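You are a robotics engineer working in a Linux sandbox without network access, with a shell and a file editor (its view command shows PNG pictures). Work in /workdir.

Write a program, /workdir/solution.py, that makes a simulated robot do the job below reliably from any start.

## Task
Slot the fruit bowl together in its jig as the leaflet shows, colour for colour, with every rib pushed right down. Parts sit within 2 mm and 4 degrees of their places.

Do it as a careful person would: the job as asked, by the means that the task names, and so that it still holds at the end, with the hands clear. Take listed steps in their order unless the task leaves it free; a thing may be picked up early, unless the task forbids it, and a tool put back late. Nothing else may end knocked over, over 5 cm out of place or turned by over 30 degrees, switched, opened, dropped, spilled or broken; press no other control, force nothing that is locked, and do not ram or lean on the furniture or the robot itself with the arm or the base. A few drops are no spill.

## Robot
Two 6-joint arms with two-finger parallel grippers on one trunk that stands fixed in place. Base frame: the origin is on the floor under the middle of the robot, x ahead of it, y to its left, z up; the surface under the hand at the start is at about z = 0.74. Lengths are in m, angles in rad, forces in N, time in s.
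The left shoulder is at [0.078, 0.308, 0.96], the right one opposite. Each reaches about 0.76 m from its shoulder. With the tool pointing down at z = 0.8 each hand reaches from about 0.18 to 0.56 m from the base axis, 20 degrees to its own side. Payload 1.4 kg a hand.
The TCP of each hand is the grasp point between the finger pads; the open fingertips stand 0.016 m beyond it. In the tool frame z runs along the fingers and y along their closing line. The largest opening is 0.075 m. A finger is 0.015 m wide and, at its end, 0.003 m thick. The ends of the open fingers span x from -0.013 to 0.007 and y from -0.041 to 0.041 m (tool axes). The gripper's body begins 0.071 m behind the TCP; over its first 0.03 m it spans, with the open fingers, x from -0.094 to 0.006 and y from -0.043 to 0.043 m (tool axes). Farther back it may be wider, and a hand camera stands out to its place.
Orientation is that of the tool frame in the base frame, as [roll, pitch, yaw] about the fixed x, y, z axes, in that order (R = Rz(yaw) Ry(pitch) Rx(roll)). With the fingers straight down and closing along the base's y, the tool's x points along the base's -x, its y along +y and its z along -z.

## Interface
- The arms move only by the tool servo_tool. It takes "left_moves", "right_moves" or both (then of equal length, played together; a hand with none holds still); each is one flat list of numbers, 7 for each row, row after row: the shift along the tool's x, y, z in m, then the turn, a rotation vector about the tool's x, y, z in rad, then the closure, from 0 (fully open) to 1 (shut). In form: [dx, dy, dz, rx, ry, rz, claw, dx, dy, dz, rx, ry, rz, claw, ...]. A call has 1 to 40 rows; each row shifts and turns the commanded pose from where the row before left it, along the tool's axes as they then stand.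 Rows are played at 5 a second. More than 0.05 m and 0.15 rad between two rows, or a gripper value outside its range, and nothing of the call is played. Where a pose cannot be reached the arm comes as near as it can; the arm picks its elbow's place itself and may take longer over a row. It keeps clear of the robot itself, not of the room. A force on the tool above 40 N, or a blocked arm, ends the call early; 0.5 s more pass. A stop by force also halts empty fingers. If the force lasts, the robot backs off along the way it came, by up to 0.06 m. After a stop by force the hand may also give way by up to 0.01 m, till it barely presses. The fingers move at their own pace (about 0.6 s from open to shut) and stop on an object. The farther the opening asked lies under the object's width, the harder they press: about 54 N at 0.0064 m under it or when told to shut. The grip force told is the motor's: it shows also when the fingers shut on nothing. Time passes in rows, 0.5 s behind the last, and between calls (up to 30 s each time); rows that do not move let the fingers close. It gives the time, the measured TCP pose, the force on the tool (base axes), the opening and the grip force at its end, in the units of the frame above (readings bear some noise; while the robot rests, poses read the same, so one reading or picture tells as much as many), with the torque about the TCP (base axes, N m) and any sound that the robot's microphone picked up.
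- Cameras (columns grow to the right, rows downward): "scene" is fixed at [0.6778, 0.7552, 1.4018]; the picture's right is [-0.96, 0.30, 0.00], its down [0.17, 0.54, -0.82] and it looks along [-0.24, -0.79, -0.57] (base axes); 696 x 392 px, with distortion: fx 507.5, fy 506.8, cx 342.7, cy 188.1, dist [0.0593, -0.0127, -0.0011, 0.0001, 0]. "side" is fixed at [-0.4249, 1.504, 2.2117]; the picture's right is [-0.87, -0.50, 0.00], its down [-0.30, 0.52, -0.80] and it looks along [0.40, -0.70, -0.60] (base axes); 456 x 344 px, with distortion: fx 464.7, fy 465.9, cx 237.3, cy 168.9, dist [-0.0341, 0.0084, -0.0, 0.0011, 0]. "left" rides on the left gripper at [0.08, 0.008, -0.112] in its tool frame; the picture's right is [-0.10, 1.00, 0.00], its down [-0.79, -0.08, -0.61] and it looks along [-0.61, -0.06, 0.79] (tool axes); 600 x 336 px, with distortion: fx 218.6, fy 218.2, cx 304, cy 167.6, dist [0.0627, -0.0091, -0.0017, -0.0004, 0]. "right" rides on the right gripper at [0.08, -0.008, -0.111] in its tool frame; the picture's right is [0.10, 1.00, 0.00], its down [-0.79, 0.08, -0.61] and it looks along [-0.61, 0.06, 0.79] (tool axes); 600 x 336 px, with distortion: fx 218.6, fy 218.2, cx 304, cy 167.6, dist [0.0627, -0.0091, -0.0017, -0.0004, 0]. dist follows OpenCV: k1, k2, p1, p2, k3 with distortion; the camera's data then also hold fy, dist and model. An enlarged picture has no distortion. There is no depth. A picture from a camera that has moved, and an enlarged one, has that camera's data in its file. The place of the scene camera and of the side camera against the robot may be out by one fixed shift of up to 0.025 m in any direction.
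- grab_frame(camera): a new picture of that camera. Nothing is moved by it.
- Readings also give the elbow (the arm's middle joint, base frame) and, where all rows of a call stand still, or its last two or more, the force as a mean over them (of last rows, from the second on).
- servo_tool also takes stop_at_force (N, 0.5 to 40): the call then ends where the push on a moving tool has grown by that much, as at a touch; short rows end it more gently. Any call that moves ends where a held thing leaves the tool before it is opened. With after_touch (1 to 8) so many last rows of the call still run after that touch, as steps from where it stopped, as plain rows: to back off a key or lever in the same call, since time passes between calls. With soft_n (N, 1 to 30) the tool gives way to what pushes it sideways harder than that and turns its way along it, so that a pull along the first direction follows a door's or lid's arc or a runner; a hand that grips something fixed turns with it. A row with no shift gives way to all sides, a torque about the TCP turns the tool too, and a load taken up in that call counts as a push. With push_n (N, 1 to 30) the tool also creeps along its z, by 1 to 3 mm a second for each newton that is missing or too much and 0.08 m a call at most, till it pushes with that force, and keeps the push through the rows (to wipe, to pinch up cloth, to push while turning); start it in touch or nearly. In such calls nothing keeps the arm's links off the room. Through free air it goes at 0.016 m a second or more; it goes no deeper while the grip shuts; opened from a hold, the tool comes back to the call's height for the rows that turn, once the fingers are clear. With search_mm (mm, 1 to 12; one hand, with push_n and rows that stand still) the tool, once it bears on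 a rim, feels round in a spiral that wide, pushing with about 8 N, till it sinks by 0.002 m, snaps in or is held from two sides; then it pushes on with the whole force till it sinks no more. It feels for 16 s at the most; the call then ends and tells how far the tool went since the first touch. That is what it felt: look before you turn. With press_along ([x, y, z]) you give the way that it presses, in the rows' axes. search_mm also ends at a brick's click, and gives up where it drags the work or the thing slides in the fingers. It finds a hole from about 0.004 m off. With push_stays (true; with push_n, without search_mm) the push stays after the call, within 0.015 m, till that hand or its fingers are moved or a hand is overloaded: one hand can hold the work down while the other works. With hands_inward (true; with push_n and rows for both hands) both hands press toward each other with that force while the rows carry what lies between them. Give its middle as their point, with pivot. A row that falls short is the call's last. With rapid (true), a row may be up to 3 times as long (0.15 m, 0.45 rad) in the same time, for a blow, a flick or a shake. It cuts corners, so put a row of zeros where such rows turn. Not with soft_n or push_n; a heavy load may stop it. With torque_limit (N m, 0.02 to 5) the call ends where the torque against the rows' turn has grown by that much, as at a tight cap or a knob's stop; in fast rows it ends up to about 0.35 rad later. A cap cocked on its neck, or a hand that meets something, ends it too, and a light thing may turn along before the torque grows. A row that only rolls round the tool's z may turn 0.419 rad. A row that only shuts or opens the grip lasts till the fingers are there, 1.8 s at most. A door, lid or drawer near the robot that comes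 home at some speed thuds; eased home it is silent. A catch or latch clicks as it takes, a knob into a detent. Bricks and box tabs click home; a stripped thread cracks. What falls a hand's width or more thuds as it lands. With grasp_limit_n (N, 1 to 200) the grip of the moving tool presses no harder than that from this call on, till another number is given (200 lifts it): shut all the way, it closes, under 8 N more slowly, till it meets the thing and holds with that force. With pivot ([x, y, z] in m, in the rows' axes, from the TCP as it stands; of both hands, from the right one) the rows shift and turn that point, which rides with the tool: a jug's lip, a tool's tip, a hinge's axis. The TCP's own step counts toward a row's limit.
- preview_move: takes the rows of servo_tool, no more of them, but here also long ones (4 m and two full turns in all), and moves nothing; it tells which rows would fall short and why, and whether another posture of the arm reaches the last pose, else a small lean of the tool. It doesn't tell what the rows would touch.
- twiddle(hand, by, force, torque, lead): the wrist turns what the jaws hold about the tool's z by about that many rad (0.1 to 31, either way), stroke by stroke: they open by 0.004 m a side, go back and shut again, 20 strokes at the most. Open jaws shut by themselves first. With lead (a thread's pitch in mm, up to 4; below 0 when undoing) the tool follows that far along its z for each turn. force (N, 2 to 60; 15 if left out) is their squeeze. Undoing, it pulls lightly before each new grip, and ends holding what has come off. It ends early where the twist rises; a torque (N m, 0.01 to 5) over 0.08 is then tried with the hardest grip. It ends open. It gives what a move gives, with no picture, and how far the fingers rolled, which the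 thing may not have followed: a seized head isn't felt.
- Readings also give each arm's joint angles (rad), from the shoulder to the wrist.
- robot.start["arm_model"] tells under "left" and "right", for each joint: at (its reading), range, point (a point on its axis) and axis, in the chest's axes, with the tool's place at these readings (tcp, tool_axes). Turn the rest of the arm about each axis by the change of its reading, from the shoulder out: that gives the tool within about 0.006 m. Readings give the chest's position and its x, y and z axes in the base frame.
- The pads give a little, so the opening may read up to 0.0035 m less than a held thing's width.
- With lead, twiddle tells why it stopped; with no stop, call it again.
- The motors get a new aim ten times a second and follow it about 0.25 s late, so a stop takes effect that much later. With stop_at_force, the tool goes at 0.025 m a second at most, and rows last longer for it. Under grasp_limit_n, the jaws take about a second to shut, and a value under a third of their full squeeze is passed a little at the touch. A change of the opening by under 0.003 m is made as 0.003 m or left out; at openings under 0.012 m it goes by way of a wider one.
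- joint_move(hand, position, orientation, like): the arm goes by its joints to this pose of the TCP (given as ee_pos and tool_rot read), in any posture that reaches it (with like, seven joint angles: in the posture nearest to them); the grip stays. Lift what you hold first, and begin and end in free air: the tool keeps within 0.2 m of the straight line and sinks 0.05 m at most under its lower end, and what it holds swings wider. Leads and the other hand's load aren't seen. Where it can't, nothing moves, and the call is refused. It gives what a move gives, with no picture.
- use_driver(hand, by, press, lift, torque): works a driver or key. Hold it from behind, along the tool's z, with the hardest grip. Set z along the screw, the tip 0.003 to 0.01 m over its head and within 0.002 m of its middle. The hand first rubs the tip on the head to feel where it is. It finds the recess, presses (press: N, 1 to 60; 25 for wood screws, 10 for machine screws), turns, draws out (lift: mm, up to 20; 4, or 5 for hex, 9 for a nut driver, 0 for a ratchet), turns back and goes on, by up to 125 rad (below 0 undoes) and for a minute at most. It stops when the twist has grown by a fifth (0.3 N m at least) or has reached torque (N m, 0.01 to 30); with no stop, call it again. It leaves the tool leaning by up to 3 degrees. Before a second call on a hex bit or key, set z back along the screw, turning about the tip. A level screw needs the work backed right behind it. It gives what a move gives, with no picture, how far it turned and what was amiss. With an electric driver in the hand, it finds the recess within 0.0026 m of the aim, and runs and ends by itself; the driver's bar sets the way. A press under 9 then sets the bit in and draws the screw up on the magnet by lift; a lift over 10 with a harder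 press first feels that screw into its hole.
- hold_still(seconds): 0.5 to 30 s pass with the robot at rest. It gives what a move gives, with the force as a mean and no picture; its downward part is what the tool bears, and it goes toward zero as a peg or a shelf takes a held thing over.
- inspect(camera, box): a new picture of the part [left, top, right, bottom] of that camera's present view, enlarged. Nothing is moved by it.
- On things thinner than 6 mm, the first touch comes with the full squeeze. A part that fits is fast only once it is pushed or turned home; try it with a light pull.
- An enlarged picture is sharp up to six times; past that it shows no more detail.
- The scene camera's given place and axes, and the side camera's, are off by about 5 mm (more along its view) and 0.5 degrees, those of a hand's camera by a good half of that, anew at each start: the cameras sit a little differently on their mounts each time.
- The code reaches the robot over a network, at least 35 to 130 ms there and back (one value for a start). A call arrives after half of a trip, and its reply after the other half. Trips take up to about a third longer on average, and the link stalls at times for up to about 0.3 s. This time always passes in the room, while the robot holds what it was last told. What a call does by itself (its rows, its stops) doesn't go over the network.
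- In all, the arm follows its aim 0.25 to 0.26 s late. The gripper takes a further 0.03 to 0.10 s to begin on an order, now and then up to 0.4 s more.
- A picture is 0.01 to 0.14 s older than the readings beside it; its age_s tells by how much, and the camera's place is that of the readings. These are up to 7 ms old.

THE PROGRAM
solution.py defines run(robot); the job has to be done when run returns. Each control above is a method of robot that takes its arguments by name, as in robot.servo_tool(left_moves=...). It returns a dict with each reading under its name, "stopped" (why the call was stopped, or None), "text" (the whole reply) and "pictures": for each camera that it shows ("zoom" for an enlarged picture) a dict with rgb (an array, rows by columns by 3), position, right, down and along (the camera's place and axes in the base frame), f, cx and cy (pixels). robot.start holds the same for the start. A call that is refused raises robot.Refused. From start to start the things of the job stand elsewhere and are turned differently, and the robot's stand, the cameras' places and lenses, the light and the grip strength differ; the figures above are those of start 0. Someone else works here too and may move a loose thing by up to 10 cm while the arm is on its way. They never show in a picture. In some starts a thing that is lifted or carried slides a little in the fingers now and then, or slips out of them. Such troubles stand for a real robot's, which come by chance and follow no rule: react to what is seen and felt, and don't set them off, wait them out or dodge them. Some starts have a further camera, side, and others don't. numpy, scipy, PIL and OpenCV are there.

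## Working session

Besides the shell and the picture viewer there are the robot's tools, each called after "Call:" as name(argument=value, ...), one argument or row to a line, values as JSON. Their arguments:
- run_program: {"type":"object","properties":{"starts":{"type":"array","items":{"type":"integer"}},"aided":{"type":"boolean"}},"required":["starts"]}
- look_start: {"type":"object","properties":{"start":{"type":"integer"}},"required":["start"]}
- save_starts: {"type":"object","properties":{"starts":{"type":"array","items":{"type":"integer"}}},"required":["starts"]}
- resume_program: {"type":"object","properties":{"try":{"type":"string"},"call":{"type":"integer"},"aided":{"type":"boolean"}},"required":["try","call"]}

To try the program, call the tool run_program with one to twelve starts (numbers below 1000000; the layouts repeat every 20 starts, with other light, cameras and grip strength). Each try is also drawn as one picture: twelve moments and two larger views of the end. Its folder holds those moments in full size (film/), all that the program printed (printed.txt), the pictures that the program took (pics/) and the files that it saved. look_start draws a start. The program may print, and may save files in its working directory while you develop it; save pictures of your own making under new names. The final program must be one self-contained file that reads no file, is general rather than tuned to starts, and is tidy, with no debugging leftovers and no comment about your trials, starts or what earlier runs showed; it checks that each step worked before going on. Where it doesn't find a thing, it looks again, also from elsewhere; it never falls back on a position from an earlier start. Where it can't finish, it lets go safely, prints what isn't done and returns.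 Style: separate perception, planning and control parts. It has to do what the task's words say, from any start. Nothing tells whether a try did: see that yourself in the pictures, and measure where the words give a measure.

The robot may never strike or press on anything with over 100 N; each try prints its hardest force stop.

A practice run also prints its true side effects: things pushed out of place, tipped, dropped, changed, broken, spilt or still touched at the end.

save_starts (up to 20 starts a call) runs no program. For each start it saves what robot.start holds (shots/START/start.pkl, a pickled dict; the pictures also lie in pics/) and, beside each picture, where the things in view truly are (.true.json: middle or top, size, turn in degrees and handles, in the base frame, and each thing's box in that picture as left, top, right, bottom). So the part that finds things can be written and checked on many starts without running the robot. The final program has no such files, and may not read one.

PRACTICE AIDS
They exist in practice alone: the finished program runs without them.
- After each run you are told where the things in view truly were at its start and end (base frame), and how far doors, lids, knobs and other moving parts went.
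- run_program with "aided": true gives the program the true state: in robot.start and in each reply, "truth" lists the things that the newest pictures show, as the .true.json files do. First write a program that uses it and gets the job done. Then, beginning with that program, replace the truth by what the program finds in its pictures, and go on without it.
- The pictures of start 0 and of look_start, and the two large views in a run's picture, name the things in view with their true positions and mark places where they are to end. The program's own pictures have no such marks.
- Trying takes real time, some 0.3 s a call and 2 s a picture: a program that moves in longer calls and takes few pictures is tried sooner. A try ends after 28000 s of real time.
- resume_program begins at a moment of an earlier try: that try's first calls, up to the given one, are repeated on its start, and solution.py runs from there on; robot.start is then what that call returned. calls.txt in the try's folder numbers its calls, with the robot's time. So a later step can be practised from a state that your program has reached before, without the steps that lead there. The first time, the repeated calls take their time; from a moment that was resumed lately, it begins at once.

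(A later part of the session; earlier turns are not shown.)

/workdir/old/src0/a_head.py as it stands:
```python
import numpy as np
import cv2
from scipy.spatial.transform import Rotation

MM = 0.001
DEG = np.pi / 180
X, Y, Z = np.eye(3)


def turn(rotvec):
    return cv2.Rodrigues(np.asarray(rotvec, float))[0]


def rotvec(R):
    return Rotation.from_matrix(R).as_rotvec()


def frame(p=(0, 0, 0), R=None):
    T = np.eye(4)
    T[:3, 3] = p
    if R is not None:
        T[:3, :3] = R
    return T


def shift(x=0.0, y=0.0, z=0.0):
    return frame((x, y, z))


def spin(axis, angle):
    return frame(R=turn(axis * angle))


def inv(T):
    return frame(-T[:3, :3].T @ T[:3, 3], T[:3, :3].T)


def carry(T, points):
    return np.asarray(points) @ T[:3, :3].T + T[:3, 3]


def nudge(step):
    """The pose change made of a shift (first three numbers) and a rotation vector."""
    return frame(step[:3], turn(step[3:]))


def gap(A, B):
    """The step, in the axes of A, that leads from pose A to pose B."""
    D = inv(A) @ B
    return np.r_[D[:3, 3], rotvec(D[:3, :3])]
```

```bash
cd /workdir && ls && wc -l src/*.py && cat build.py devtail.py
```

```text
G.json
build.py
calib.py
dev_model.py
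devlib.py
devtail.py
dv.py
exp
geo.py
kin.py
lib0.py
m1.png
m2.png
montage.py
old
pics
reach.py
rect.py
runs
shots
solution.py
src
start0
  125 src/a_head.py
  153 src/b_kit.py
  253 src/c_fit.py
  138 src/d_search.py
  145 src/e_chain.py
  164 src/e_scene.py
  234 src/f_plan.py
  115 src/g_control.py
  283 src/h_job.py
 1610 total
import glob,sys,re,os
src=''.join(open(f).read() for f in sorted(glob.glob('/workdir/src/*.py')))
if 'final' in sys.argv:
    src=''.join(l for l in src.splitlines(True) if not re.match(r'\s*(note|keep)\(',l))
else:
    src+=open('/workdir/devtail.py').read()+'\n'.join(open(a).read() if os.path.exists(a) else a for a in sys.argv[1:])+'\n'
compile(src,'solution.py','exec')
open('/workdir/solution.py','w').write(src)

# ---- development only ----
import pickle as _pk, time as _time, traceback as _tb, json as _js
np.set_printoptions(precision=1,suppress=True,linewidth=220,floatmode='fixed')
U6=sigma(1,1)
_LOG=[];_N=dict(call=0,pics=0,t0=_time.time(),wait=0.0)
RESUME=None
def note(*a):
    with open('log.txt','a') as f: print('%4d'%_N['call'],*[np.round(x,2).tolist() if isinstance(x,np.ndarray) and x.size and np.abs(x).max()<1.01 and len(x)<6 else x for x in a],file=f)
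def _overlay(view,m,sc):
    im=np.clip(view.rgb,0,255).astype(np.uint8)[:,:,::-1].copy()
    for p,s in zip(np.round(m.pixels).astype(int),sc): im[p[1],p[0]]=(0,255,0) if s>0.4 else (255,0,255)
    return im
def _state(job):
    A=job.hands
    return dict(call=_N['call'],eyes={m.side:m.eye.pose for m in A},q={m.side:m.q for m in A},aim={m.side:m.aim for m in A},play={m.side:m.calibration.play for m in A},
            state={m.side:m.calibration.state.copy() for m in A},cov={m.side:m.calibration.covariance.astype(np.float32) for m in A},lag={m.side:m.lag.copy() for m in A},
            opening={m.side:m.opening for m in A},held={m.side:job.ribs.index(m.rib) if m.rib else None for m in A},
            ribs=[(r.pattern.name,r.pose) for r in job.ribs],jig=job.jig.pose if job.jig else None,racks={k:r.pose for k,r in job.racks.items()},seated={job.ribs.index(r):s for r,s in job.seats.items()})
def keep(tag,*a):
    if tag=='play':
        arm,r=a;_LOG.append(dict(tag=tag,call=_N['call'],side=arm.side,q=arm.q,aim=arm.aim,angles=arm.angles,F=arm.force,tq=r[arm.side+'_wrist_torque'],w=arm.width,opening=arm.opening,t=r['t']))
    if tag in('before','after','mark'): _LOG.append(dict(_state(a[0]),tag=tag))
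    if tag=='after':
        fit=a[2];ims=[_overlay(m.view,m,s) for m,s in zip(fit.marks,fit.scores)]
        ims=[cv2.copyMakeBorder(i,0,max(j.shape[0] for j in ims)-i.shape[0],0,0,0) for i in ims]
        if ims: cv2.imwrite('look%04d.jpg'%_N['call'],np.hstack(ims),[cv2.IMWRITE_JPEG_QUALITY,85])
class _Robot:
    def __init__(s,r): s._r=r;s.start=r.start;s.Refused=r.Refused
    def __getattr__(s,n):
        def f(**k):
            t=_time.time();r=getattr(s._r,n)(**k);_N['wait']+=_time.time()-t;_N['call']+=1;_N['pics']+=n in('grab_frame','inspect')
            if r.get('stopped'): note('STOPPED',r['stopped'])
            if n=='servo_tool':
                extra=[l for l in r['text'].split('\n') if not l.startswith(('t:','left','right','chest'))]
                if extra: note('TEXT',extra)
            return r
        return f
def _restore(robot,folder,call):
    start,log=_pk.load(open(folder+'/log.pkl','rb'))
    start=dict(start,pictures={})
    for c in ('left','right','scene'):
        p=_js.load(open(f'{folder}/pics/000_{c}.json')) if 'pictures0' not in start else start['pictures0'][c]
        start['pictures'][c]=dict(p,rgb=np.zeros((336,600,3),np.uint8))
    class F:
        Refused=robot.Refused
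        def joint_move(s,**k): return start
    f=F();f.start=start;job=Job(f);job.robot=robot;robot.start=start
    e=[e for e in log if e['tag']!='play' and e['call']<=call][-1]
    PN={p.name:p for p in PATTERNS}
    S=job.scene;R=e['racks'] if isinstance(e['racks'],dict) else dict(zip(KINDS,e['racks']))
    S.jig=Body(jig_solids(),e['jig']);S.racks={k:Body(rack_solids(6 if k=='long' else 7),p) for k,p in R.items()};S.ribs=[Rib(PN[n],p) for n,p in e['ribs']]
    S.seats={S.ribs[k]:s for k,s in e.get('seated',{}).items()}
    for m in job.arms:
        s=m.side;m.robot=robot;c=m.calibration
        m.q=c.q=e['q'][s];m.aim=e['aim'][s];c.play=e['play'][s];c.state=e['state'][s].copy();m.opening=e['opening'][s]
        c.covariance=e['cov'][s].astype(float) if 'cov' in e else c.covariance*0.01
        if 'lag' in e: m.lag=e['lag'][s].copy()
        if e['held'][s] is not None: m.rib=S.ribs[e['held'][s]];m.grip=inv(e['eyes'][s])@m.rib.pose
        for p in log:
            if p['tag']=='play' and p['side']==s and e['call']<p['call']<=call: m.q,m.aim,m.opening=p['q'],p['aim'],p.get('opening',m.opening);m.update()
        m.update()
    _N['call']=call
    return job
_run=run
def run(robot):
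    r=_Robot(robot)
    try:
        if RESUME: experiment(_restore(r,*RESUME))
        else: _run(r)
    except Exception: note(_tb.format_exc());print(_tb.format_exc()[-400:])
    note('real time',round(_time.time()-_N['t0']),'robot',round(_N['wait']),'pics',_N['pics'])
    st={k:v for k,v in r.start.items() if k!='pictures'};st['pictures0']={c:{k:v for k,v in p.items() if k!='rgb'} for c,p in r.start['pictures'].items()}
    _pk.dump((st,_LOG),open('log.pkl','wb'))
```

```bash
cd /workdir && cat src/a_head.py src/b_kit.py
```

```text
"""Slots the fruit bowl together in its jig.

The file has five parts: geometry, the things of the job, perception, planning and control.
Poses are 4 x 4 matrices in the robot's base frame. A rib's own x runs along it, z points up
and its origin is the middle of its lower edge.
"""
import contextlib
import functools
import itertools

import cv2
import numpy as np
from scipy.optimize import linear_sum_assignment
from scipy.spatial.transform import Rotation

# ======================================================================================
# Geometry
# ======================================================================================

MM = 0.001
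DEG = np.pi / 180
X, Y, Z = np.eye(3)


def turn(rotvec):
    return cv2.Rodrigues(np.asarray(rotvec, float))[0]


def rotvec(R):
    return Rotation.from_matrix(R).as_rotvec()


def frame(p=(0, 0, 0), R=None):
    T = np.eye(4)
    T[:3, 3] = p
    if R is not None:
        T[:3, :3] = R
    return T


def shift(x=0.0, y=0.0, z=0.0):
    return frame((x, y, z))


def raised(pose, height):
    return shift(z=height) @ pose


def spin(axis, angle):
    return frame(R=turn(axis * angle))


inv = np.linalg.inv
FLIP = spin(Z, np.pi)


def carry(T, points):
    return np.asarray(points) @ np.swapaxes(T[..., :3, :3], -1, -2) + (T[:3, 3] if T.ndim == 2 else T[:, None, :3, 3])


def nudge(step):
    """The pose change made of a shift (first three numbers) and a rotation vector."""
    return frame(step[:3], turn(step[3:]))


def gap(A, B):
    """The step, in the axes of A, that leads from pose A to pose B."""
    D = inv(A) @ B
    return np.concatenate([D[..., :3, 3], rotvec(D[..., :3, :3])], axis=-1)


def line(A, B, mm=20, degrees=5):
    """Poses on the straight way from A to B, B included, no farther apart than this."""
    step = gap(A, B)
    count = int(max(np.linalg.norm(step[:3]) / (mm * MM), np.linalg.norm(step[3:]) / (degrees * DEG))) + 1
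    return [A @ nudge(step * (k + 1) / count) for k in range(count)]


def sigma(mm, degrees):
    return np.r_[np.broadcast_to(mm, 3) * MM, np.broadcast_to(degrees, 3) * DEG]


class Solid:
    """A flat outline in x and z (counter-clockwise), drawn out along y, with points sampled on its edges."""

    def __init__(self, outline, thickness, colour=np.zeros((2, 3)), place=np.eye(4), spacing=2.5 * MM):
        n = len(outline)
        this, after = np.arange(n), (np.arange(n) + 1) % n
        front = np.c_[outline[:, 0], np.full(n, -thickness / 2), outline[:, 1]]
        self.corners = carry(place, np.r_[front, front + thickness * Y])
        run = front[after] - front
        rim = np.cross(Y, run / np.linalg.norm(run, axis=1)[:, None])
        self.normals = np.r_[rim, [-Y, Y]] @ place[:3, :3].T
        self.faces = list(np.c_[this, after, after + n, this + n]) + [this, this + n]
        self.anchor = np.array([face[0] for face in self.faces])
        self.colour = np.asarray(colour, float)
        edges = [(i + side * n, after[i] + side * n, i, n + side) for i in this for side in (0, 1)]
        edges += [(after[i], after[i] + n, i, after[i]) for i in this if rim[i] @ rim[after[i]] < 0.9]
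        rows, parts = [], []
        for edge in edges:
            count = int(np.linalg.norm(self.corners[edge[1]] - self.corners[edge[0]]) / spacing + 0.4)
            rows += [edge] * count
            parts += [(k + 0.5) / count for k in range(count)]
        rows = np.array(rows)
        start, end = self.corners[rows[:, 0]], self.corners[rows[:, 1]]
        self.points = start + (end - start) * np.array(parts)[:, None]
        self.tangents = (end - start) / np.linalg.norm(end - start, axis=1)[:, None]
        self.beside = rows[:, 2:]

    def distance(self, points):
        """How near these points come to the solid, which must be convex (below 0: inside)."""
        levels = (self.normals * self.corners[self.anchor]).sum(1)
        return (points @ self.normals.T - levels).max(1).min(initial=1.0)


class Body:
    """Something rigid with a pose. In pictures, bodies that are not `modelled` only hide others."""

    def __init__(self, solids=(), pose=np.eye(4), modelled=True):
        self.solids, self.pose, self.modelled = list(solids), pose.copy(), modelled

    def points(self, pose=None):
        return carry(self.pose if pose is None else pose, np.concatenate([solid.points for solid in self.solids]))


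# ======================================================================================
# The things of the job (lengths in this part are in mm unless multiplied by MM)
# ======================================================================================

TABLE_HEIGHT = 0.741
WORK_MIDDLE = (0.52, 0.0)
PLATE = 8
THICKNESS, SLOT, CHAMFER, PITCH = 6, 6.55, 1.55, 34
COMB_PLACES, COMB_HEIGHT, COMB_FLOOR = (-51, 51), 20, 8.2
RACK_PITCH, RACK_SLOT = 32, 8.4

# The leaflet, step by step: which ribs, and how far from the bowl's middle they stand.
LEAFLET = [("long", "walnut", 17), ("long", "padauk", 51), ("long", "maple", 85),
           ("short", "walnut", 0), ("short", "padauk", 34), ("short", "oak", 68), ("short", "maple", 102)]

# The look of upright and of level faces.
TABLE_COLOUR, GRIPPER_COLOUR = (195, 195, 200), (42, 42, 45)
COLOURS = {"walnut": [(55, 40, 32), (85, 65, 58)], "padauk": [(135, 52, 40), (160, 72, 60)],
           "oak": [(140, 105, 58), (180, 145, 95)], "maple": [(160, 153, 143), (205, 202, 195)],
           "plate": [(88, 96, 110), (132, 142, 160)], "comb": [(98, 106, 120), (195, 200, 215)]}


def slotted(height, start, end, slots, inward):
    """An edge that follows height(x) from start to end, with chamfered slots given as (x, floor)."""
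    points = []
    for middle, floor in list(slots) + [(end + SLOT / 2 + CHAMFER, None)]:
        stop = middle - SLOT / 2 - CHAMFER
        points += [(x, height(x)) for x in np.linspace(start, stop, 2 + int((stop - start) / 5))]
        if floor is not None:
            left, right = middle - SLOT / 2, middle + SLOT / 2
            points += [(left, height(left) + inward * CHAMFER), (left, floor),
                       (right, floor), (right, height(right) + inward * CHAMFER)]
            start = right + CHAMFER
    return points


def outline(lower, upper, half_length, end_height):
    """Joins a lower and an upper edge; the upper corners are chamfered."""
    corner = end_height - CHAMFER
    return np.array(lower + [(half_length, corner)] + upper[::-1] + [(-half_length, corner)]) * MM


def rectangle(left, right, low, high):
    return np.array([(left, low), (right, low), (right, high), (left, high)]) * MM


class Pattern:
    """One kind of rib: an upright slice of the bowl, `offset` from its middle."""

    def __init__(self, kind, wood, offset):
        self.name, self.kind, self.wood, self.offset = f"{kind} {wood} rib", kind, wood, offset
        self.along, self.across = (140, 124) if kind == "long" else (124, 140)
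        self.half_length = end = self.along * (1 - (offset / self.across) ** 3) ** (1 / 3)
        self.crossings = PITCH * (np.arange(-3, 4) if kind == "long" else np.arange(-2.5, 3))
        laps = [(x, (self.top(x) + self.bottom(x)) / 2) for x in self.crossings]
        above, below = (laps, [(x, COMB_FLOOR) for x in COMB_PLACES]) if kind == "long" else ([], laps)
        edge = outline(slotted(self.bottom, -end, end, below, 1),
                       slotted(self.top, CHAMFER - end, end - CHAMFER, above, -1), end, self.top(end))
        self.solid = Solid(edge, THICKNESS * MM, COLOURS[wood])
        lower = [(x, self.bottom(x)) for x in end * np.array([-1, -0.9, -0.75, -0.55, 0.55, 0.75, 0.9, 1])]
        self.hull = Solid(np.array(lower + [(end, self.top(end)), (-end, self.top(end))]) * MM, THICKNESS * MM)

    def radius(self, x):
        return ((abs(x) / self.along) ** 3 + (self.offset / self.across) ** 3) ** (1 / 3)

    def top(self, x):
        return 30 + 42 * self.radius(x) ** 2.2

    def bottom(self, x):
        return 50.4 * (max(0, self.radius(x) - 0.75) / 0.25) ** 2.14

    def seats(self):
        """Where ribs of this kind belong, in the jig's frame."""
        offsets = sorted({-self.offset * MM, self.offset * MM})
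        return [shift(x=d) @ spin(Z, -90 * DEG) if self.kind == "long" else shift(y=d) for d in offsets]

    def entry_heights(self):
        """How high over its seat (m) the rib can first touch, and where it has to be in line both ways."""
        if self.kind == "long":
            return COMB_HEIGHT * MM, (COMB_HEIGHT - COMB_FLOOR) * MM
        height = max(self.top(x) - self.bottom(x) for x in self.crossings)
        return height * MM, height / 2 * MM

    def blunt_height(self):
        """How high over its seat (m) a tooth without a lead-in meets the rib below; None if it has no such tooth."""
        slot = self.crossings[-1]
        tooth = slot + SLOT / 2
        if self.kind == "short" and self.bottom(tooth + CHAMFER) - self.bottom(tooth) > CHAMFER / 2:
            return ((self.top(slot) + self.bottom(slot)) / 2 - self.bottom(tooth + CHAMFER)) * MM
        return None


KINDS = ("long", "short")
PATTERNS = [Pattern(*step) for step in LEAFLET]


class Rib(Body):
    def __init__(self, pattern, pose):
        super().__init__([pattern.solid], pose)
        self.pattern = pattern


def jig_solids():
    """The plate, whose top is the frame's z = 0, and the two combs, which run along x."""
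    slots = [(x, COMB_FLOOR) for x in PITCH * np.arange(-2.5, 3)]
    comb = outline([(-104, 0), (104, 0)], slotted(lambda x: COMB_HEIGHT, CHAMFER - 104, 104 - CHAMFER, slots, -1),
                   104, COMB_HEIGHT)
    return [Solid(rectangle(-115, 115, -PLATE, 0), 260 * MM, COLOURS["plate"])] + [
        Solid(comb, THICKNESS * MM, COLOURS["comb"], shift(y=y * MM)) for y in COMB_PLACES]


def rack_slots(count):
    return [shift(y=(k - (count - 1) / 2) * RACK_PITCH * MM) for k in range(count)]


def rack_solids(count):
    """A base, whose top is the frame's z = 0, and blocks with a slot along x between each two."""
    middles = [slot[1, 3] / MM for slot in rack_slots(count)]
    end = middles[-1] + RACK_SLOT / 2 + 18
    walls = [-end] + [y + side * RACK_SLOT / 2 for y in middles for side in (-1, 1)] + [end]
    return [Solid(rectangle(-50, 50, -PLATE, 0), 2 * end * MM, COLOURS["plate"])] + [
        Solid(rectangle(-36, 36, 0, 11.8), (b - a) * MM, COLOURS["plate"], shift(y=(a + b) / 2 * MM))
        for a, b in zip(walls[::2], walls[1::2])]


WIDEST = 75
FINGERTIP = 16


class Gripper:
    """Convex pieces that enclose the gripper in the tool frame, with the fingers this far apart."""

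    FINGER = [([(-15, 7), (6.5, 7), (6.5, 16), (-6, 16)], 4.5), ([(-27, -5), (6.5, -5), (6.5, 7), (-15, 7)], 6.5),
              ([(-42, -20), (6.5, -20), (6.5, -5), (-27, -5)], 12), ([(-57, -35), (6.5, -35), (6.5, -20), (-42, -20)], 18),
              ([(-94, -62), (6.5, -62), (6.5, -35), (-57, -35), (-94, -47)], 23)]
    HOUSING = [(rectangle(-94, 6, -90, -62), 86), (rectangle(-76, -12, -205, -90), 64),
               (rectangle(-12, 80, -130, -114), 24), (rectangle(74, 102, -136, -108), 40)]

    def __init__(self, opening):
        self.fingers = [Solid(np.array(shape) * MM, thick * MM, place=shift(y=side * (opening + thick) / 2 * MM),
                              spacing=6 * MM) for shape, thick in self.FINGER for side in (-1, 1)]
        self.housing = [Solid(shape, width * MM, spacing=6 * MM) for shape, width in self.HOUSING]
        self.solids = self.fingers + self.housing


gripper = functools.cache(Gripper)


def fingertip(tool):
    return (tool @ shift(z=FINGERTIP * MM))[..., :3, 3]
```

View /workdir/runs/014_start41/film.png

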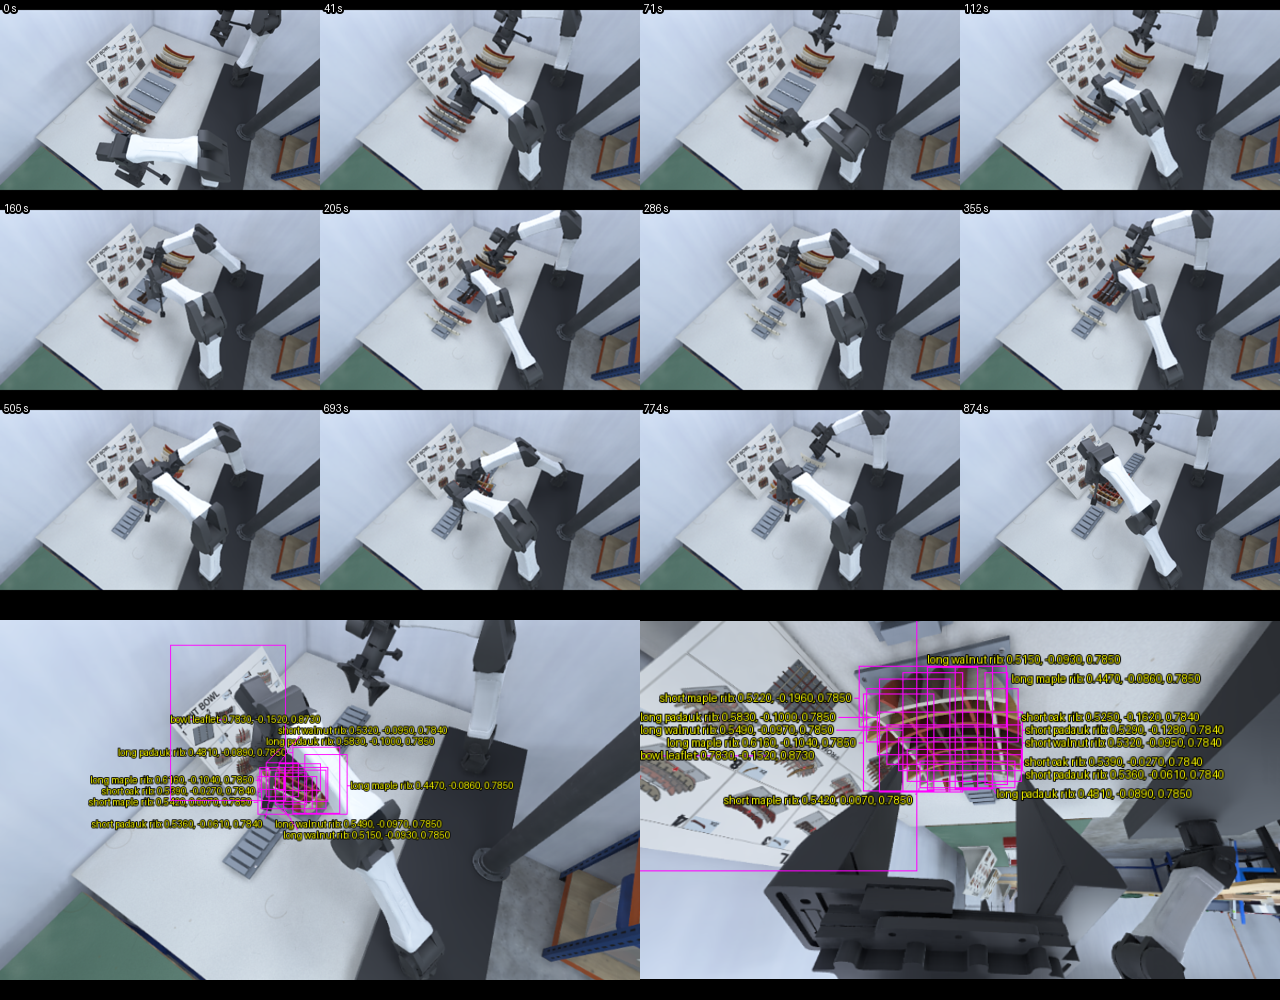

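```bash
cd /workdir && cat src/c_fit.py src/d_search.py
```

```text
# ======================================================================================
# Perception: fitting the model's edges to pictures
# ======================================================================================

def camera_pose(picture):
    axes = np.transpose([picture["right"], picture["down"], picture["along"]])
    return frame(picture["position"], Rotation.from_matrix(axes).as_matrix())


class View:
    """A picture without distortion, taken by the camera `eye` (a Body)."""

    def __init__(self, picture, eye, zoom=1.0):
        self.eye = eye
        self.focal = np.array([picture["f"], picture.get("fy", picture["f"])])
        self.centre = np.array([picture["cx"], picture["cy"]])
        rgb = np.ascontiguousarray(picture["rgb"])
        if picture.get("dist") is not None:
            K = np.array([[self.focal[0], 0, self.centre[0]], [0, self.focal[1], self.centre[1]], [0, 0, 1]])
            maps = cv2.initUndistortRectifyMap(K, np.asarray(picture["dist"], float), None, K,
                                               rgb.shape[1::-1], cv2.CV_32FC1)
            rgb = cv2.remap(rgb, *maps, cv2.INTER_CUBIC)
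            self.valid = ((maps[0] > 1) & (maps[0] < rgb.shape[1] - 2) & (maps[1] > 1) & (maps[1] < rgb.shape[0] - 2))
        else:
            self.valid = np.ones(rgb.shape[:2], bool)
        self.rgb = cv2.GaussianBlur(rgb.astype(np.float32), (0, 0), 0.6)
        self.size = np.array(rgb.shape[1::-1])
        self.zoom = zoom

    def pixels(self, points):
        return points[..., :2] / points[..., 2:] * self.focal + self.centre

    def sample(self, pixels, image=None):
        pixels = pixels.astype(np.float32)
        return cv2.remap(self.rgb if image is None else image, pixels[..., 0], pixels[..., 1],
                         cv2.INTER_LINEAR, borderMode=cv2.BORDER_REPLICATE)


NEAR = 8 * MM


def in_front(polygon):
    """The part of a polygon (camera axes) that lies before the lens."""
    if polygon[:, 2].min() >= NEAR:
        return polygon
    kept = []
    for a, b in zip(polygon, np.roll(polygon, -1, axis=0)):
        if a[2] >= NEAR:
            kept.append(a)
        if (a[2] >= NEAR) != (b[2] >= NEAR):
            kept.append(a + (b - a) * (NEAR - a[2]) / (b[2] - a[2]))
    return np.array(kept)


class Sketch:
    """What a view would show of these bodies: the nearest face at each pixel, and each face's colour."""

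    def __init__(self, view, bodies):
        self.view = view
        width, height = view.size
        self.face = np.zeros((height, width), np.int32)
        self.depth = np.full((height, width), np.inf, np.float32)
        self.drawn = []
        colours, known = [[TABLE_COLOUR]], [[True]]
        count = 1
        for body in bodies:
            for solid in body.solids:
                if self.draw(solid, inv(view.eye.pose) @ body.pose, count):
                    self.drawn.append((body, solid, count))
                    up = np.clip(solid.normals @ body.pose[2, :3], -0.3, 1)[:, None]
                    colours.append(solid.colour[0] + (solid.colour[1] - solid.colour[0]) * up)
                    known.append([body.modelled] * len(up))
                    count += len(up)
        self.colours, self.known = np.concatenate(colours), np.concatenate(known)

    def draw(self, solid, T, first):
        view = self.view
        corners = carry(T, solid.corners)
        if corners[:, 2].max() < NEAR:
            return False
        normals = solid.normals @ T[:3, :3].T
        offsets = (normals * corners[solid.anchor]).sum(1)
        shown = [k for k in np.flatnonzero(offsets < -1e-6) if corners[solid.faces[k], 2].max() > NEAR]
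        shown.sort(key=lambda k: 1 if k >= len(offsets) - 2 else -np.linalg.norm(corners[solid.faces[k]].sum(0)))
        polygons = [view.pixels(in_front(corners[solid.faces[k]])) for k in shown]
        if not polygons:
            return False
        every = np.concatenate(polygons)
        low = np.clip(np.floor(every.min(0)), 0, view.size).astype(int)
        high = np.clip(np.ceil(every.max(0)) + 1, 0, view.size).astype(int)
        if (high <= low).any():
            return False
        patch = np.full((high - low)[::-1], -1, np.int32)
        for k, polygon in zip(shown, polygons):
            cv2.fillPoly(patch, [np.round((polygon - low) * 8).astype(np.int32)], int(k), shift=3)
        v, u = np.nonzero(patch >= 0)
        k = patch[v, u]
        u, v = u + low[0], v + low[1]
        slope = (normals[k, 0] * (u - view.centre[0]) / view.focal[0]
                 + normals[k, 1] * (v - view.centre[1]) / view.focal[1] + normals[k, 2])
        depth = np.clip(offsets[k] / np.minimum(slope, -1e-6), corners[:, 2].min(), corners[:, 2].max())
        nearer = depth < self.depth[v, u]
        u, v = u[nearer], v[nearer]
        self.depth[v, u], self.face[v, u] = depth[nearer], first + k[nearer]
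        return True

    def edges(self):
        """For each drawn solid, the edge points in sight, with their normals and expected colour steps."""
        view = self.view
        for body, solid, first in self.drawn:
            if not body.modelled:
                continue
            T = inv(view.eye.pose) @ body.pose
            points = carry(T, solid.points)
            index = np.flatnonzero(points[:, 2] > 3 * NEAR)
            pixels = view.pixels(points[index])
            inside = ((pixels > 4) & (pixels < view.size - 5)).all(1)
            index, pixels = index[inside], pixels[inside]
            along = view.pixels(points[index] + MM * solid.tangents[index] @ T[:3, :3].T) - pixels
            scale = np.linalg.norm(along, axis=1) + 1e-9
            normals = along[:, ::-1] * (1, -1) / scale[:, None]
            spots = np.round(pixels + normals * np.array([-1.6, 1.6])[:, None, None]).astype(int)
            sides = self.face[spots[..., 1], spots[..., 0]]
            steps = self.colours[sides[1]] - self.colours[sides[0]]
            own = (sides[:, :, None] == first + solid.beside[index]).any(axis=(0, 2))
            good = (own & self.known[sides].all(0) & view.valid[spots[..., 1], spots[..., 0]].all(0)
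                    & (np.linalg.norm(steps, axis=1) > 14))
            if good.any():
                yield body, solid, index[good], pixels[good], normals[good], steps[good], scale[good]


class Marks:
    """The model's edge points in one view, and how much the picture looks like them across each edge."""

    def __init__(self, view, bodies, reach):
        self.view = view
        found = list(Sketch(view, bodies).edges())
        self.bodies = [f[0] for f in found for _ in f[2]]
        if not found:
            return
        self.local = np.concatenate([f[1].points[f[2]] for f in found])
        self.pixels, self.normals, self.steps, scale = (np.concatenate([f[k] for f in found]) for k in (3, 4, 5, 6))
        self.offsets = np.arange(-reach, reach + 1)
        across = np.arange(-reach - 1, reach + 2)[None, :, None] * self.normals[:, None]
        sideways = (self.normals[:, ::-1] * (1, -1) * np.clip(0.6 * scale, 0.5, 2.5)[:, None])[:, None]
        profile = sum(view.sample(self.pixels[:, None] + across + k * sideways) for k in (-1, 0, 1)) / 3
        slope = profile[:, 2:] - profile[:, :-2]
        contrast = np.linalg.norm(self.steps, axis=1)
        response = np.einsum("ijk,ik->ij", slope, self.steps / contrast[:, None])
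        before, here, after = response[:, :-2], response[:, 1:-1], response[:, 2:]
        peak = (here > before) & (here >= after) & (here > 5)
        self.places = self.offsets[1:-1] + np.where(peak, 0.5 * (after - before) / (2 * here - before - after + 1e-6), 0)
        self.strength = peak * np.minimum(1, here / (6 + 0.15 * contrast[:, None])) ** 2
        self.weight = np.minimum(1, scale * 1.2) * np.minimum(1, contrast / 50)
        self.grain = 0.25 * scale

    def members(self, body):
        return np.array([b is body for b in self.bodies], bool)

    def slopes(self, free):
        """How far each point moves across its edge (pixels) for a step of each free body."""
        view = self.view
        J = np.zeros((len(self.local), 6 * len(free)))
        for body in set(self.bodies):
            rows = self.members(body)
            T = inv(view.eye.pose) @ body.pose
            points = carry(T, self.local[rows])
            flat = self.normals[rows] * view.focal / points[:, 2:]
            pull = np.c_[flat, -(flat * points[:, :2]).sum(1) / points[:, 2]]
            if view.eye in free:
                k = 6 * free.index(view.eye)
                J[rows, k:k + 6] = -np.c_[pull, np.cross(points, pull)]
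            if body in free:
                k = 6 * free.index(body)
                pull = pull @ T[:3, :3]
                J[rows, k:k + 6] = np.c_[pull, np.cross(self.local[rows], pull)]
        return J

    def match(self, moved, spread):
        """The likeliest picture edge for each point once it has moved so far, and how good that is."""
        spread = np.hypot(spread, self.grain)[:, None]
        score = self.strength * np.exp(-0.5 * ((self.places - moved[:, None]) / spread) ** 2)
        best = score.argmax(1)
        rows = np.arange(len(best))
        return self.places[rows, best], score[rows, best]


class Belief:
    """What is known beforehand of a body's pose, alone or against another body (sigma: 3 in m, 3 in rad)."""

    def __init__(self, body, sigma, base=None, at=np.eye(4)):
        self.body, self.base, self.sigma, self.at = body, base, np.asarray(sigma, float), at
        self.expected = (body.pose if base is None else inv(base.pose) @ body.pose) @ at

    def error(self, body_step=np.zeros(6), base_step=np.zeros(6)):
        pose = self.body.pose @ nudge(body_step) @ self.at
        if self.base is not None:
            pose = inv(self.base.pose @ nudge(base_step)) @ pose
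        return gap(self.expected, pose) / self.sigma

    def linearised(self, free):
        error = self.error()
        J = np.zeros((6, 6 * len(free)))
        for k, step in enumerate(np.eye(6) * 1e-5):
            if self.body in free:
                J[:, 6 * free.index(self.body) + k] = (self.error(body_step=step) - error) / 1e-5
            if self.base in free:
                J[:, 6 * free.index(self.base) + k] = (self.error(base_step=step) - error) / 1e-5
        return error, J


class Fit:
    """Moves the bodies named in the beliefs till the model's edges lie on those of the pictures."""

    def __init__(self, views, bodies, beliefs, reaches=(8, 4, 3), follow=lambda: None):
        self.free = free = list(dict.fromkeys(belief.body for belief in beliefs))
        for reach in reaches:
            follow()
            self.marks = [m for m in (Marks(view, bodies, round(reach * view.zoom ** 0.6)) for view in views) if m.bodies]
            slopes = [m.slopes(free) for m in self.marks]
            error, prior = (np.concatenate(part) for part in zip(*(b.linearised(free) for b in beliefs)))
            step = np.zeros(6 * len(free))
            for share in np.geomspace(0.6, 0.15, 8):
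                H, g = prior.T @ prior, -prior.T @ error
                for m, J in zip(self.marks, slopes):
                    spread = max(0.7, share * m.offsets[-1])
                    place, score = m.match(J @ step, spread)
                    weighted = J.T * (m.weight * score / (1 + spread + m.grain) ** 2)
                    H, g = H + weighted @ J, g + weighted @ place
                step = np.linalg.solve(H, g)
            for k, body in enumerate(free):
                body.pose = body.pose @ nudge(step[6 * k:6 * k + 6])
        follow()
        self.covariance = np.linalg.inv(H)
        self.scores = [m.match(J @ step, 1.0)[1] for m, J in zip(self.marks, slopes)]

    def support(self, *bodies, eye=None):
        """The share of these bodies' edges that the pictures (or those of one eye) bear out."""
        seen, total = 0.0, 10.0
        for m, score in zip(self.marks, self.scores):
            if eye in (None, m.view.eye):
                rows = np.any([m.members(body) for body in bodies], axis=0)
                seen, total = seen + m.weight[rows] @ score[rows], total + m.weight[rows].sum()
        return seen / total

    def covariance_of(self, body):
        k = 6 * self.free.index(body)
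        return self.covariance[k:k + 6, k:k + 6]

    def doubt(self, body):
        return np.sqrt(np.diag(self.covariance_of(body)))


# ======================================================================================
# Perception: searching for things
# ======================================================================================

def search(view, bodies, movers, motions, reach=4):
    """How well the picture suits the movers' edges after each of these motions (about 0 to 1)."""
    marks = Marks(view, bodies, 1)
    rows = np.flatnonzero([body in movers for body in marks.bodies])
    if len(rows) < 20:
        return np.zeros(len(motions))
    rows = rows[np.linspace(0, len(rows) - 1, min(len(rows), 150)).astype(int)]
    points = np.array([carry(marks.bodies[k].pose, marks.local[k]) for k in rows])
    steps = marks.steps[rows]
    steps = steps / (0.4 * (steps ** 2).sum(1, keepdims=True))
    across = reach * marks.normals[rows]
    picture = cv2.GaussianBlur(view.rgb, (0, 0), reach / 2)
    scores = []
    for part in np.array_split(inv(view.eye.pose) @ motions, len(motions) // 4000 + 1):
        seen = carry(part, points)
        seen[..., 2] = np.maximum(seen[..., 2], NEAR)
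        pixels = view.pixels(seen)
        change = view.sample(pixels + across, picture) - view.sample(pixels - across, picture)
        inside = ((pixels > 0) & (pixels < view.size)).all(-1)
        scores.append((np.clip(np.einsum("ijk,jk->ij", change, steps), -0.5, 1) * inside).mean(1))
    return np.concatenate(scores)


def best_apart(poses, scores, count, mm, degrees):
    """The best scored poses, each differing by this much from all better ones."""
    poses, kept = poses[np.argsort(-scores)[:2000]], []
    while len(poses) and len(kept) < count:
        kept.append(poses[0])
        poses = poses[(np.abs(gap(poses[0], poses)) > sigma(mm, degrees)).any(1)]
    return kept


def steps(*ranges):
    """All pose changes made of these shifts (mm) and turns (degrees), one range for each of the six."""
    table = np.array(list(itertools.product(*map(np.atleast_1d, ranges)))) * sigma(1, 1)
    changes = np.tile(np.eye(4), (len(table), 1, 1))
    changes[:, :3, 3], changes[:, :3, :3] = table[:, :3], Rotation.from_rotvec(table[:, 3:]).as_matrix()
    return changes


def hunt(views, bodies, body, poses, spread, count=3, margin=0.0):
    """Moves the body to the one of these poses that fits best, if that is better by the margin; gives its support."""
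    scores = sum(search(view, bodies, [body], poses @ inv(body.pose)) for view in views)
    found, present = [], body.pose
    for guess in [present] + best_apart(poses, scores, count, 4, 2):
        body.pose = guess
        support = Fit(views, bodies, [Belief(body, spread)]).support(body)
        found.append((support + margin * (guess is present), support, body.pose))
    _, support, body.pose = max(found, key=lambda entry: entry[0])
    note("  hunt", np.array([entry[1] for entry in found]) * 100, gap(present, body.pose) / U6)
    return support


def flat(mm, degrees):
    """The doubt about something that stands on the table."""
    return sigma((mm, mm, 0.1), (0.01, 0.01, degrees))


def find_jig(view, eye_doubt):
    """The jig as one picture shows it, its x pointing away from the robot; None if it isn't seen."""
    shifts, solids = steps(range(-250, 251, 8), range(-500, 501, 8), 0, 0, 0, 0), jig_solids()
    guesses = [Body(solids, shift(*WORK_MIDDLE, TABLE_HEIGHT + PLATE * MM) @ spin(Z, yaw * DEG)) for yaw in range(-90, 90, 4)]
    poses = np.concatenate([shifts @ guess.pose for guess in guesses])
    scores = np.concatenate([search(view, [guess], [guess], shifts) for guess in guesses])
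    told, found = view.eye.pose, []
    for pose in best_apart(poses, scores, 8, 20, 15):
        jig, view.eye.pose = Body(solids, pose), told
        fit = Fit([view], [jig], [Belief(jig, flat(20, 5)), Belief(view.eye, eye_doubt)], (12, 8, 5, 3))
        found.append((fit.support(jig), jig))
    view.eye.pose = told
    support, jig = max(found, key=lambda entry: entry[0])
    note("jig", np.round(sorted(entry[0] for entry in found), 2) * 100)
    return jig if support > 0.62 else None


def woods(view):
    """For each pixel, the name of the colour that it is nearest to, with the light judged by the table."""
    shades = view.rgb[view.valid]
    light = np.median(shades[shades.sum(1) > np.median(shades.sum(1))], axis=0) / TABLE_COLOUR
    palette = {name: np.mean(faces, axis=0) for name, faces in COLOURS.items()} | {"gripper": GRIPPER_COLOUR}
    ratio = np.log(np.maximum(view.rgb / light, 4)[:, :, None] / list(palette.values()))
    brightness = ratio.mean(-1, keepdims=True)
    unlike = (((ratio - brightness) / 0.12) ** 2).sum(-1) + (brightness[..., 0] / 0.35) ** 2
    return np.array(list(palette))[unlike.argmin(-1)]


def share(view, mask, poses, points):
    """For each pose, how much of these points falls on the mask."""
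    mask = cv2.GaussianBlur(mask.astype(np.float32), (0, 0), 1.5)
    mask[[0, -1]] = mask[:, [0, -1]] = 0
    parts = []
    for part in np.array_split(inv(view.eye.pose) @ poses, len(poses) // 20000 + 1):
        seen = carry(part, points)
        seen[..., 2] = np.maximum(seen[..., 2], NEAR)
        parts.append(view.sample(view.pixels(seen), mask).mean(1))
    return np.concatenate(parts)


def spine(pattern):
    """Points just under a rib's upper edge."""
    return np.array([(x, 0, pattern.top(x) - 2) for x in np.linspace(-0.95, 0.95, 25) * pattern.half_length]) * MM


IN_RACK = sigma((5, 0.8, 0.2), (2, 0.2, 0.5))


def find_rack(view, middle, kind, others):
    """The rack of this kind of rib near `middle`, as (support, rack, ribs). Its red ribs give it away."""
    patterns = [pattern for pattern in PATTERNS if pattern.kind == kind for _ in pattern.seats()]
    solids, slots, colours = rack_solids(len(patterns)), rack_slots(len(patterns)), woods(view)
    red = next(pattern for pattern in patterns if pattern.wood == "padauk")
    poses = shift(*middle[:2], TABLE_HEIGHT + PLATE * MM) @ steps(
        range(-180, 181, 8), range(-240, 241, 8), 0, 0, 0, range(-90, 90, 3))
    candidates = []
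    for pose in best_apart(poses, share(view, colours == "padauk", poses, spine(red)), 3, (90, 25, 25), 20):
        rib = Rib(red, pose)
        hunt([view], others + [rib], rib, pose @ steps(range(-40, 41, 8), range(-16, 17, 2), 0, 0, 0, range(-8, 9, 2)),
             flat(6, 2), 2)
        for slot in slots:
            rack = Body(solids, rib.pose @ inv(slot))
            screens = [Body([red.hull], rack.pose @ other, modelled=False) for other in slots]
            fit = Fit([view], others + screens + [rack], [Belief(rack, flat(6, 1))], (8, 4))
            candidates.append((fit.support(rack), rack))
    found = []
    for _, rack in sorted(candidates, key=lambda entry: -entry[0])[:3]:
        places = rack.pose @ np.array(slots)
        shares = [share(view, colours == pattern.wood, places, spine(patterns[0])[4:-4]) for pattern in patterns]
        ribs = [Rib(patterns[k], places[slot]) for k, slot in zip(*linear_sum_assignment(shares, maximize=True))]
        fit = Fit([view], others + [rack] + ribs, [Belief(rack, flat(3, 1))] + [Belief(rib, IN_RACK, rack) for rib in ribs])
        found.append((min(fit.support(rack), fit.support(*ribs)), rack, [rib for rib in ribs if fit.support(rib) > 0.25]))
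        note("rack", kind, np.array([fit.support(rack), fit.support(*ribs)]) * 100, rack.pose[:3, 3] / MM, " ".join(r.pattern.wood for r in sorted(ribs, key=lambda r: r.pose[1, 3])), np.array([fit.support(r) for r in ribs]) * 100)
    return max(found, key=lambda entry: entry[0])
```

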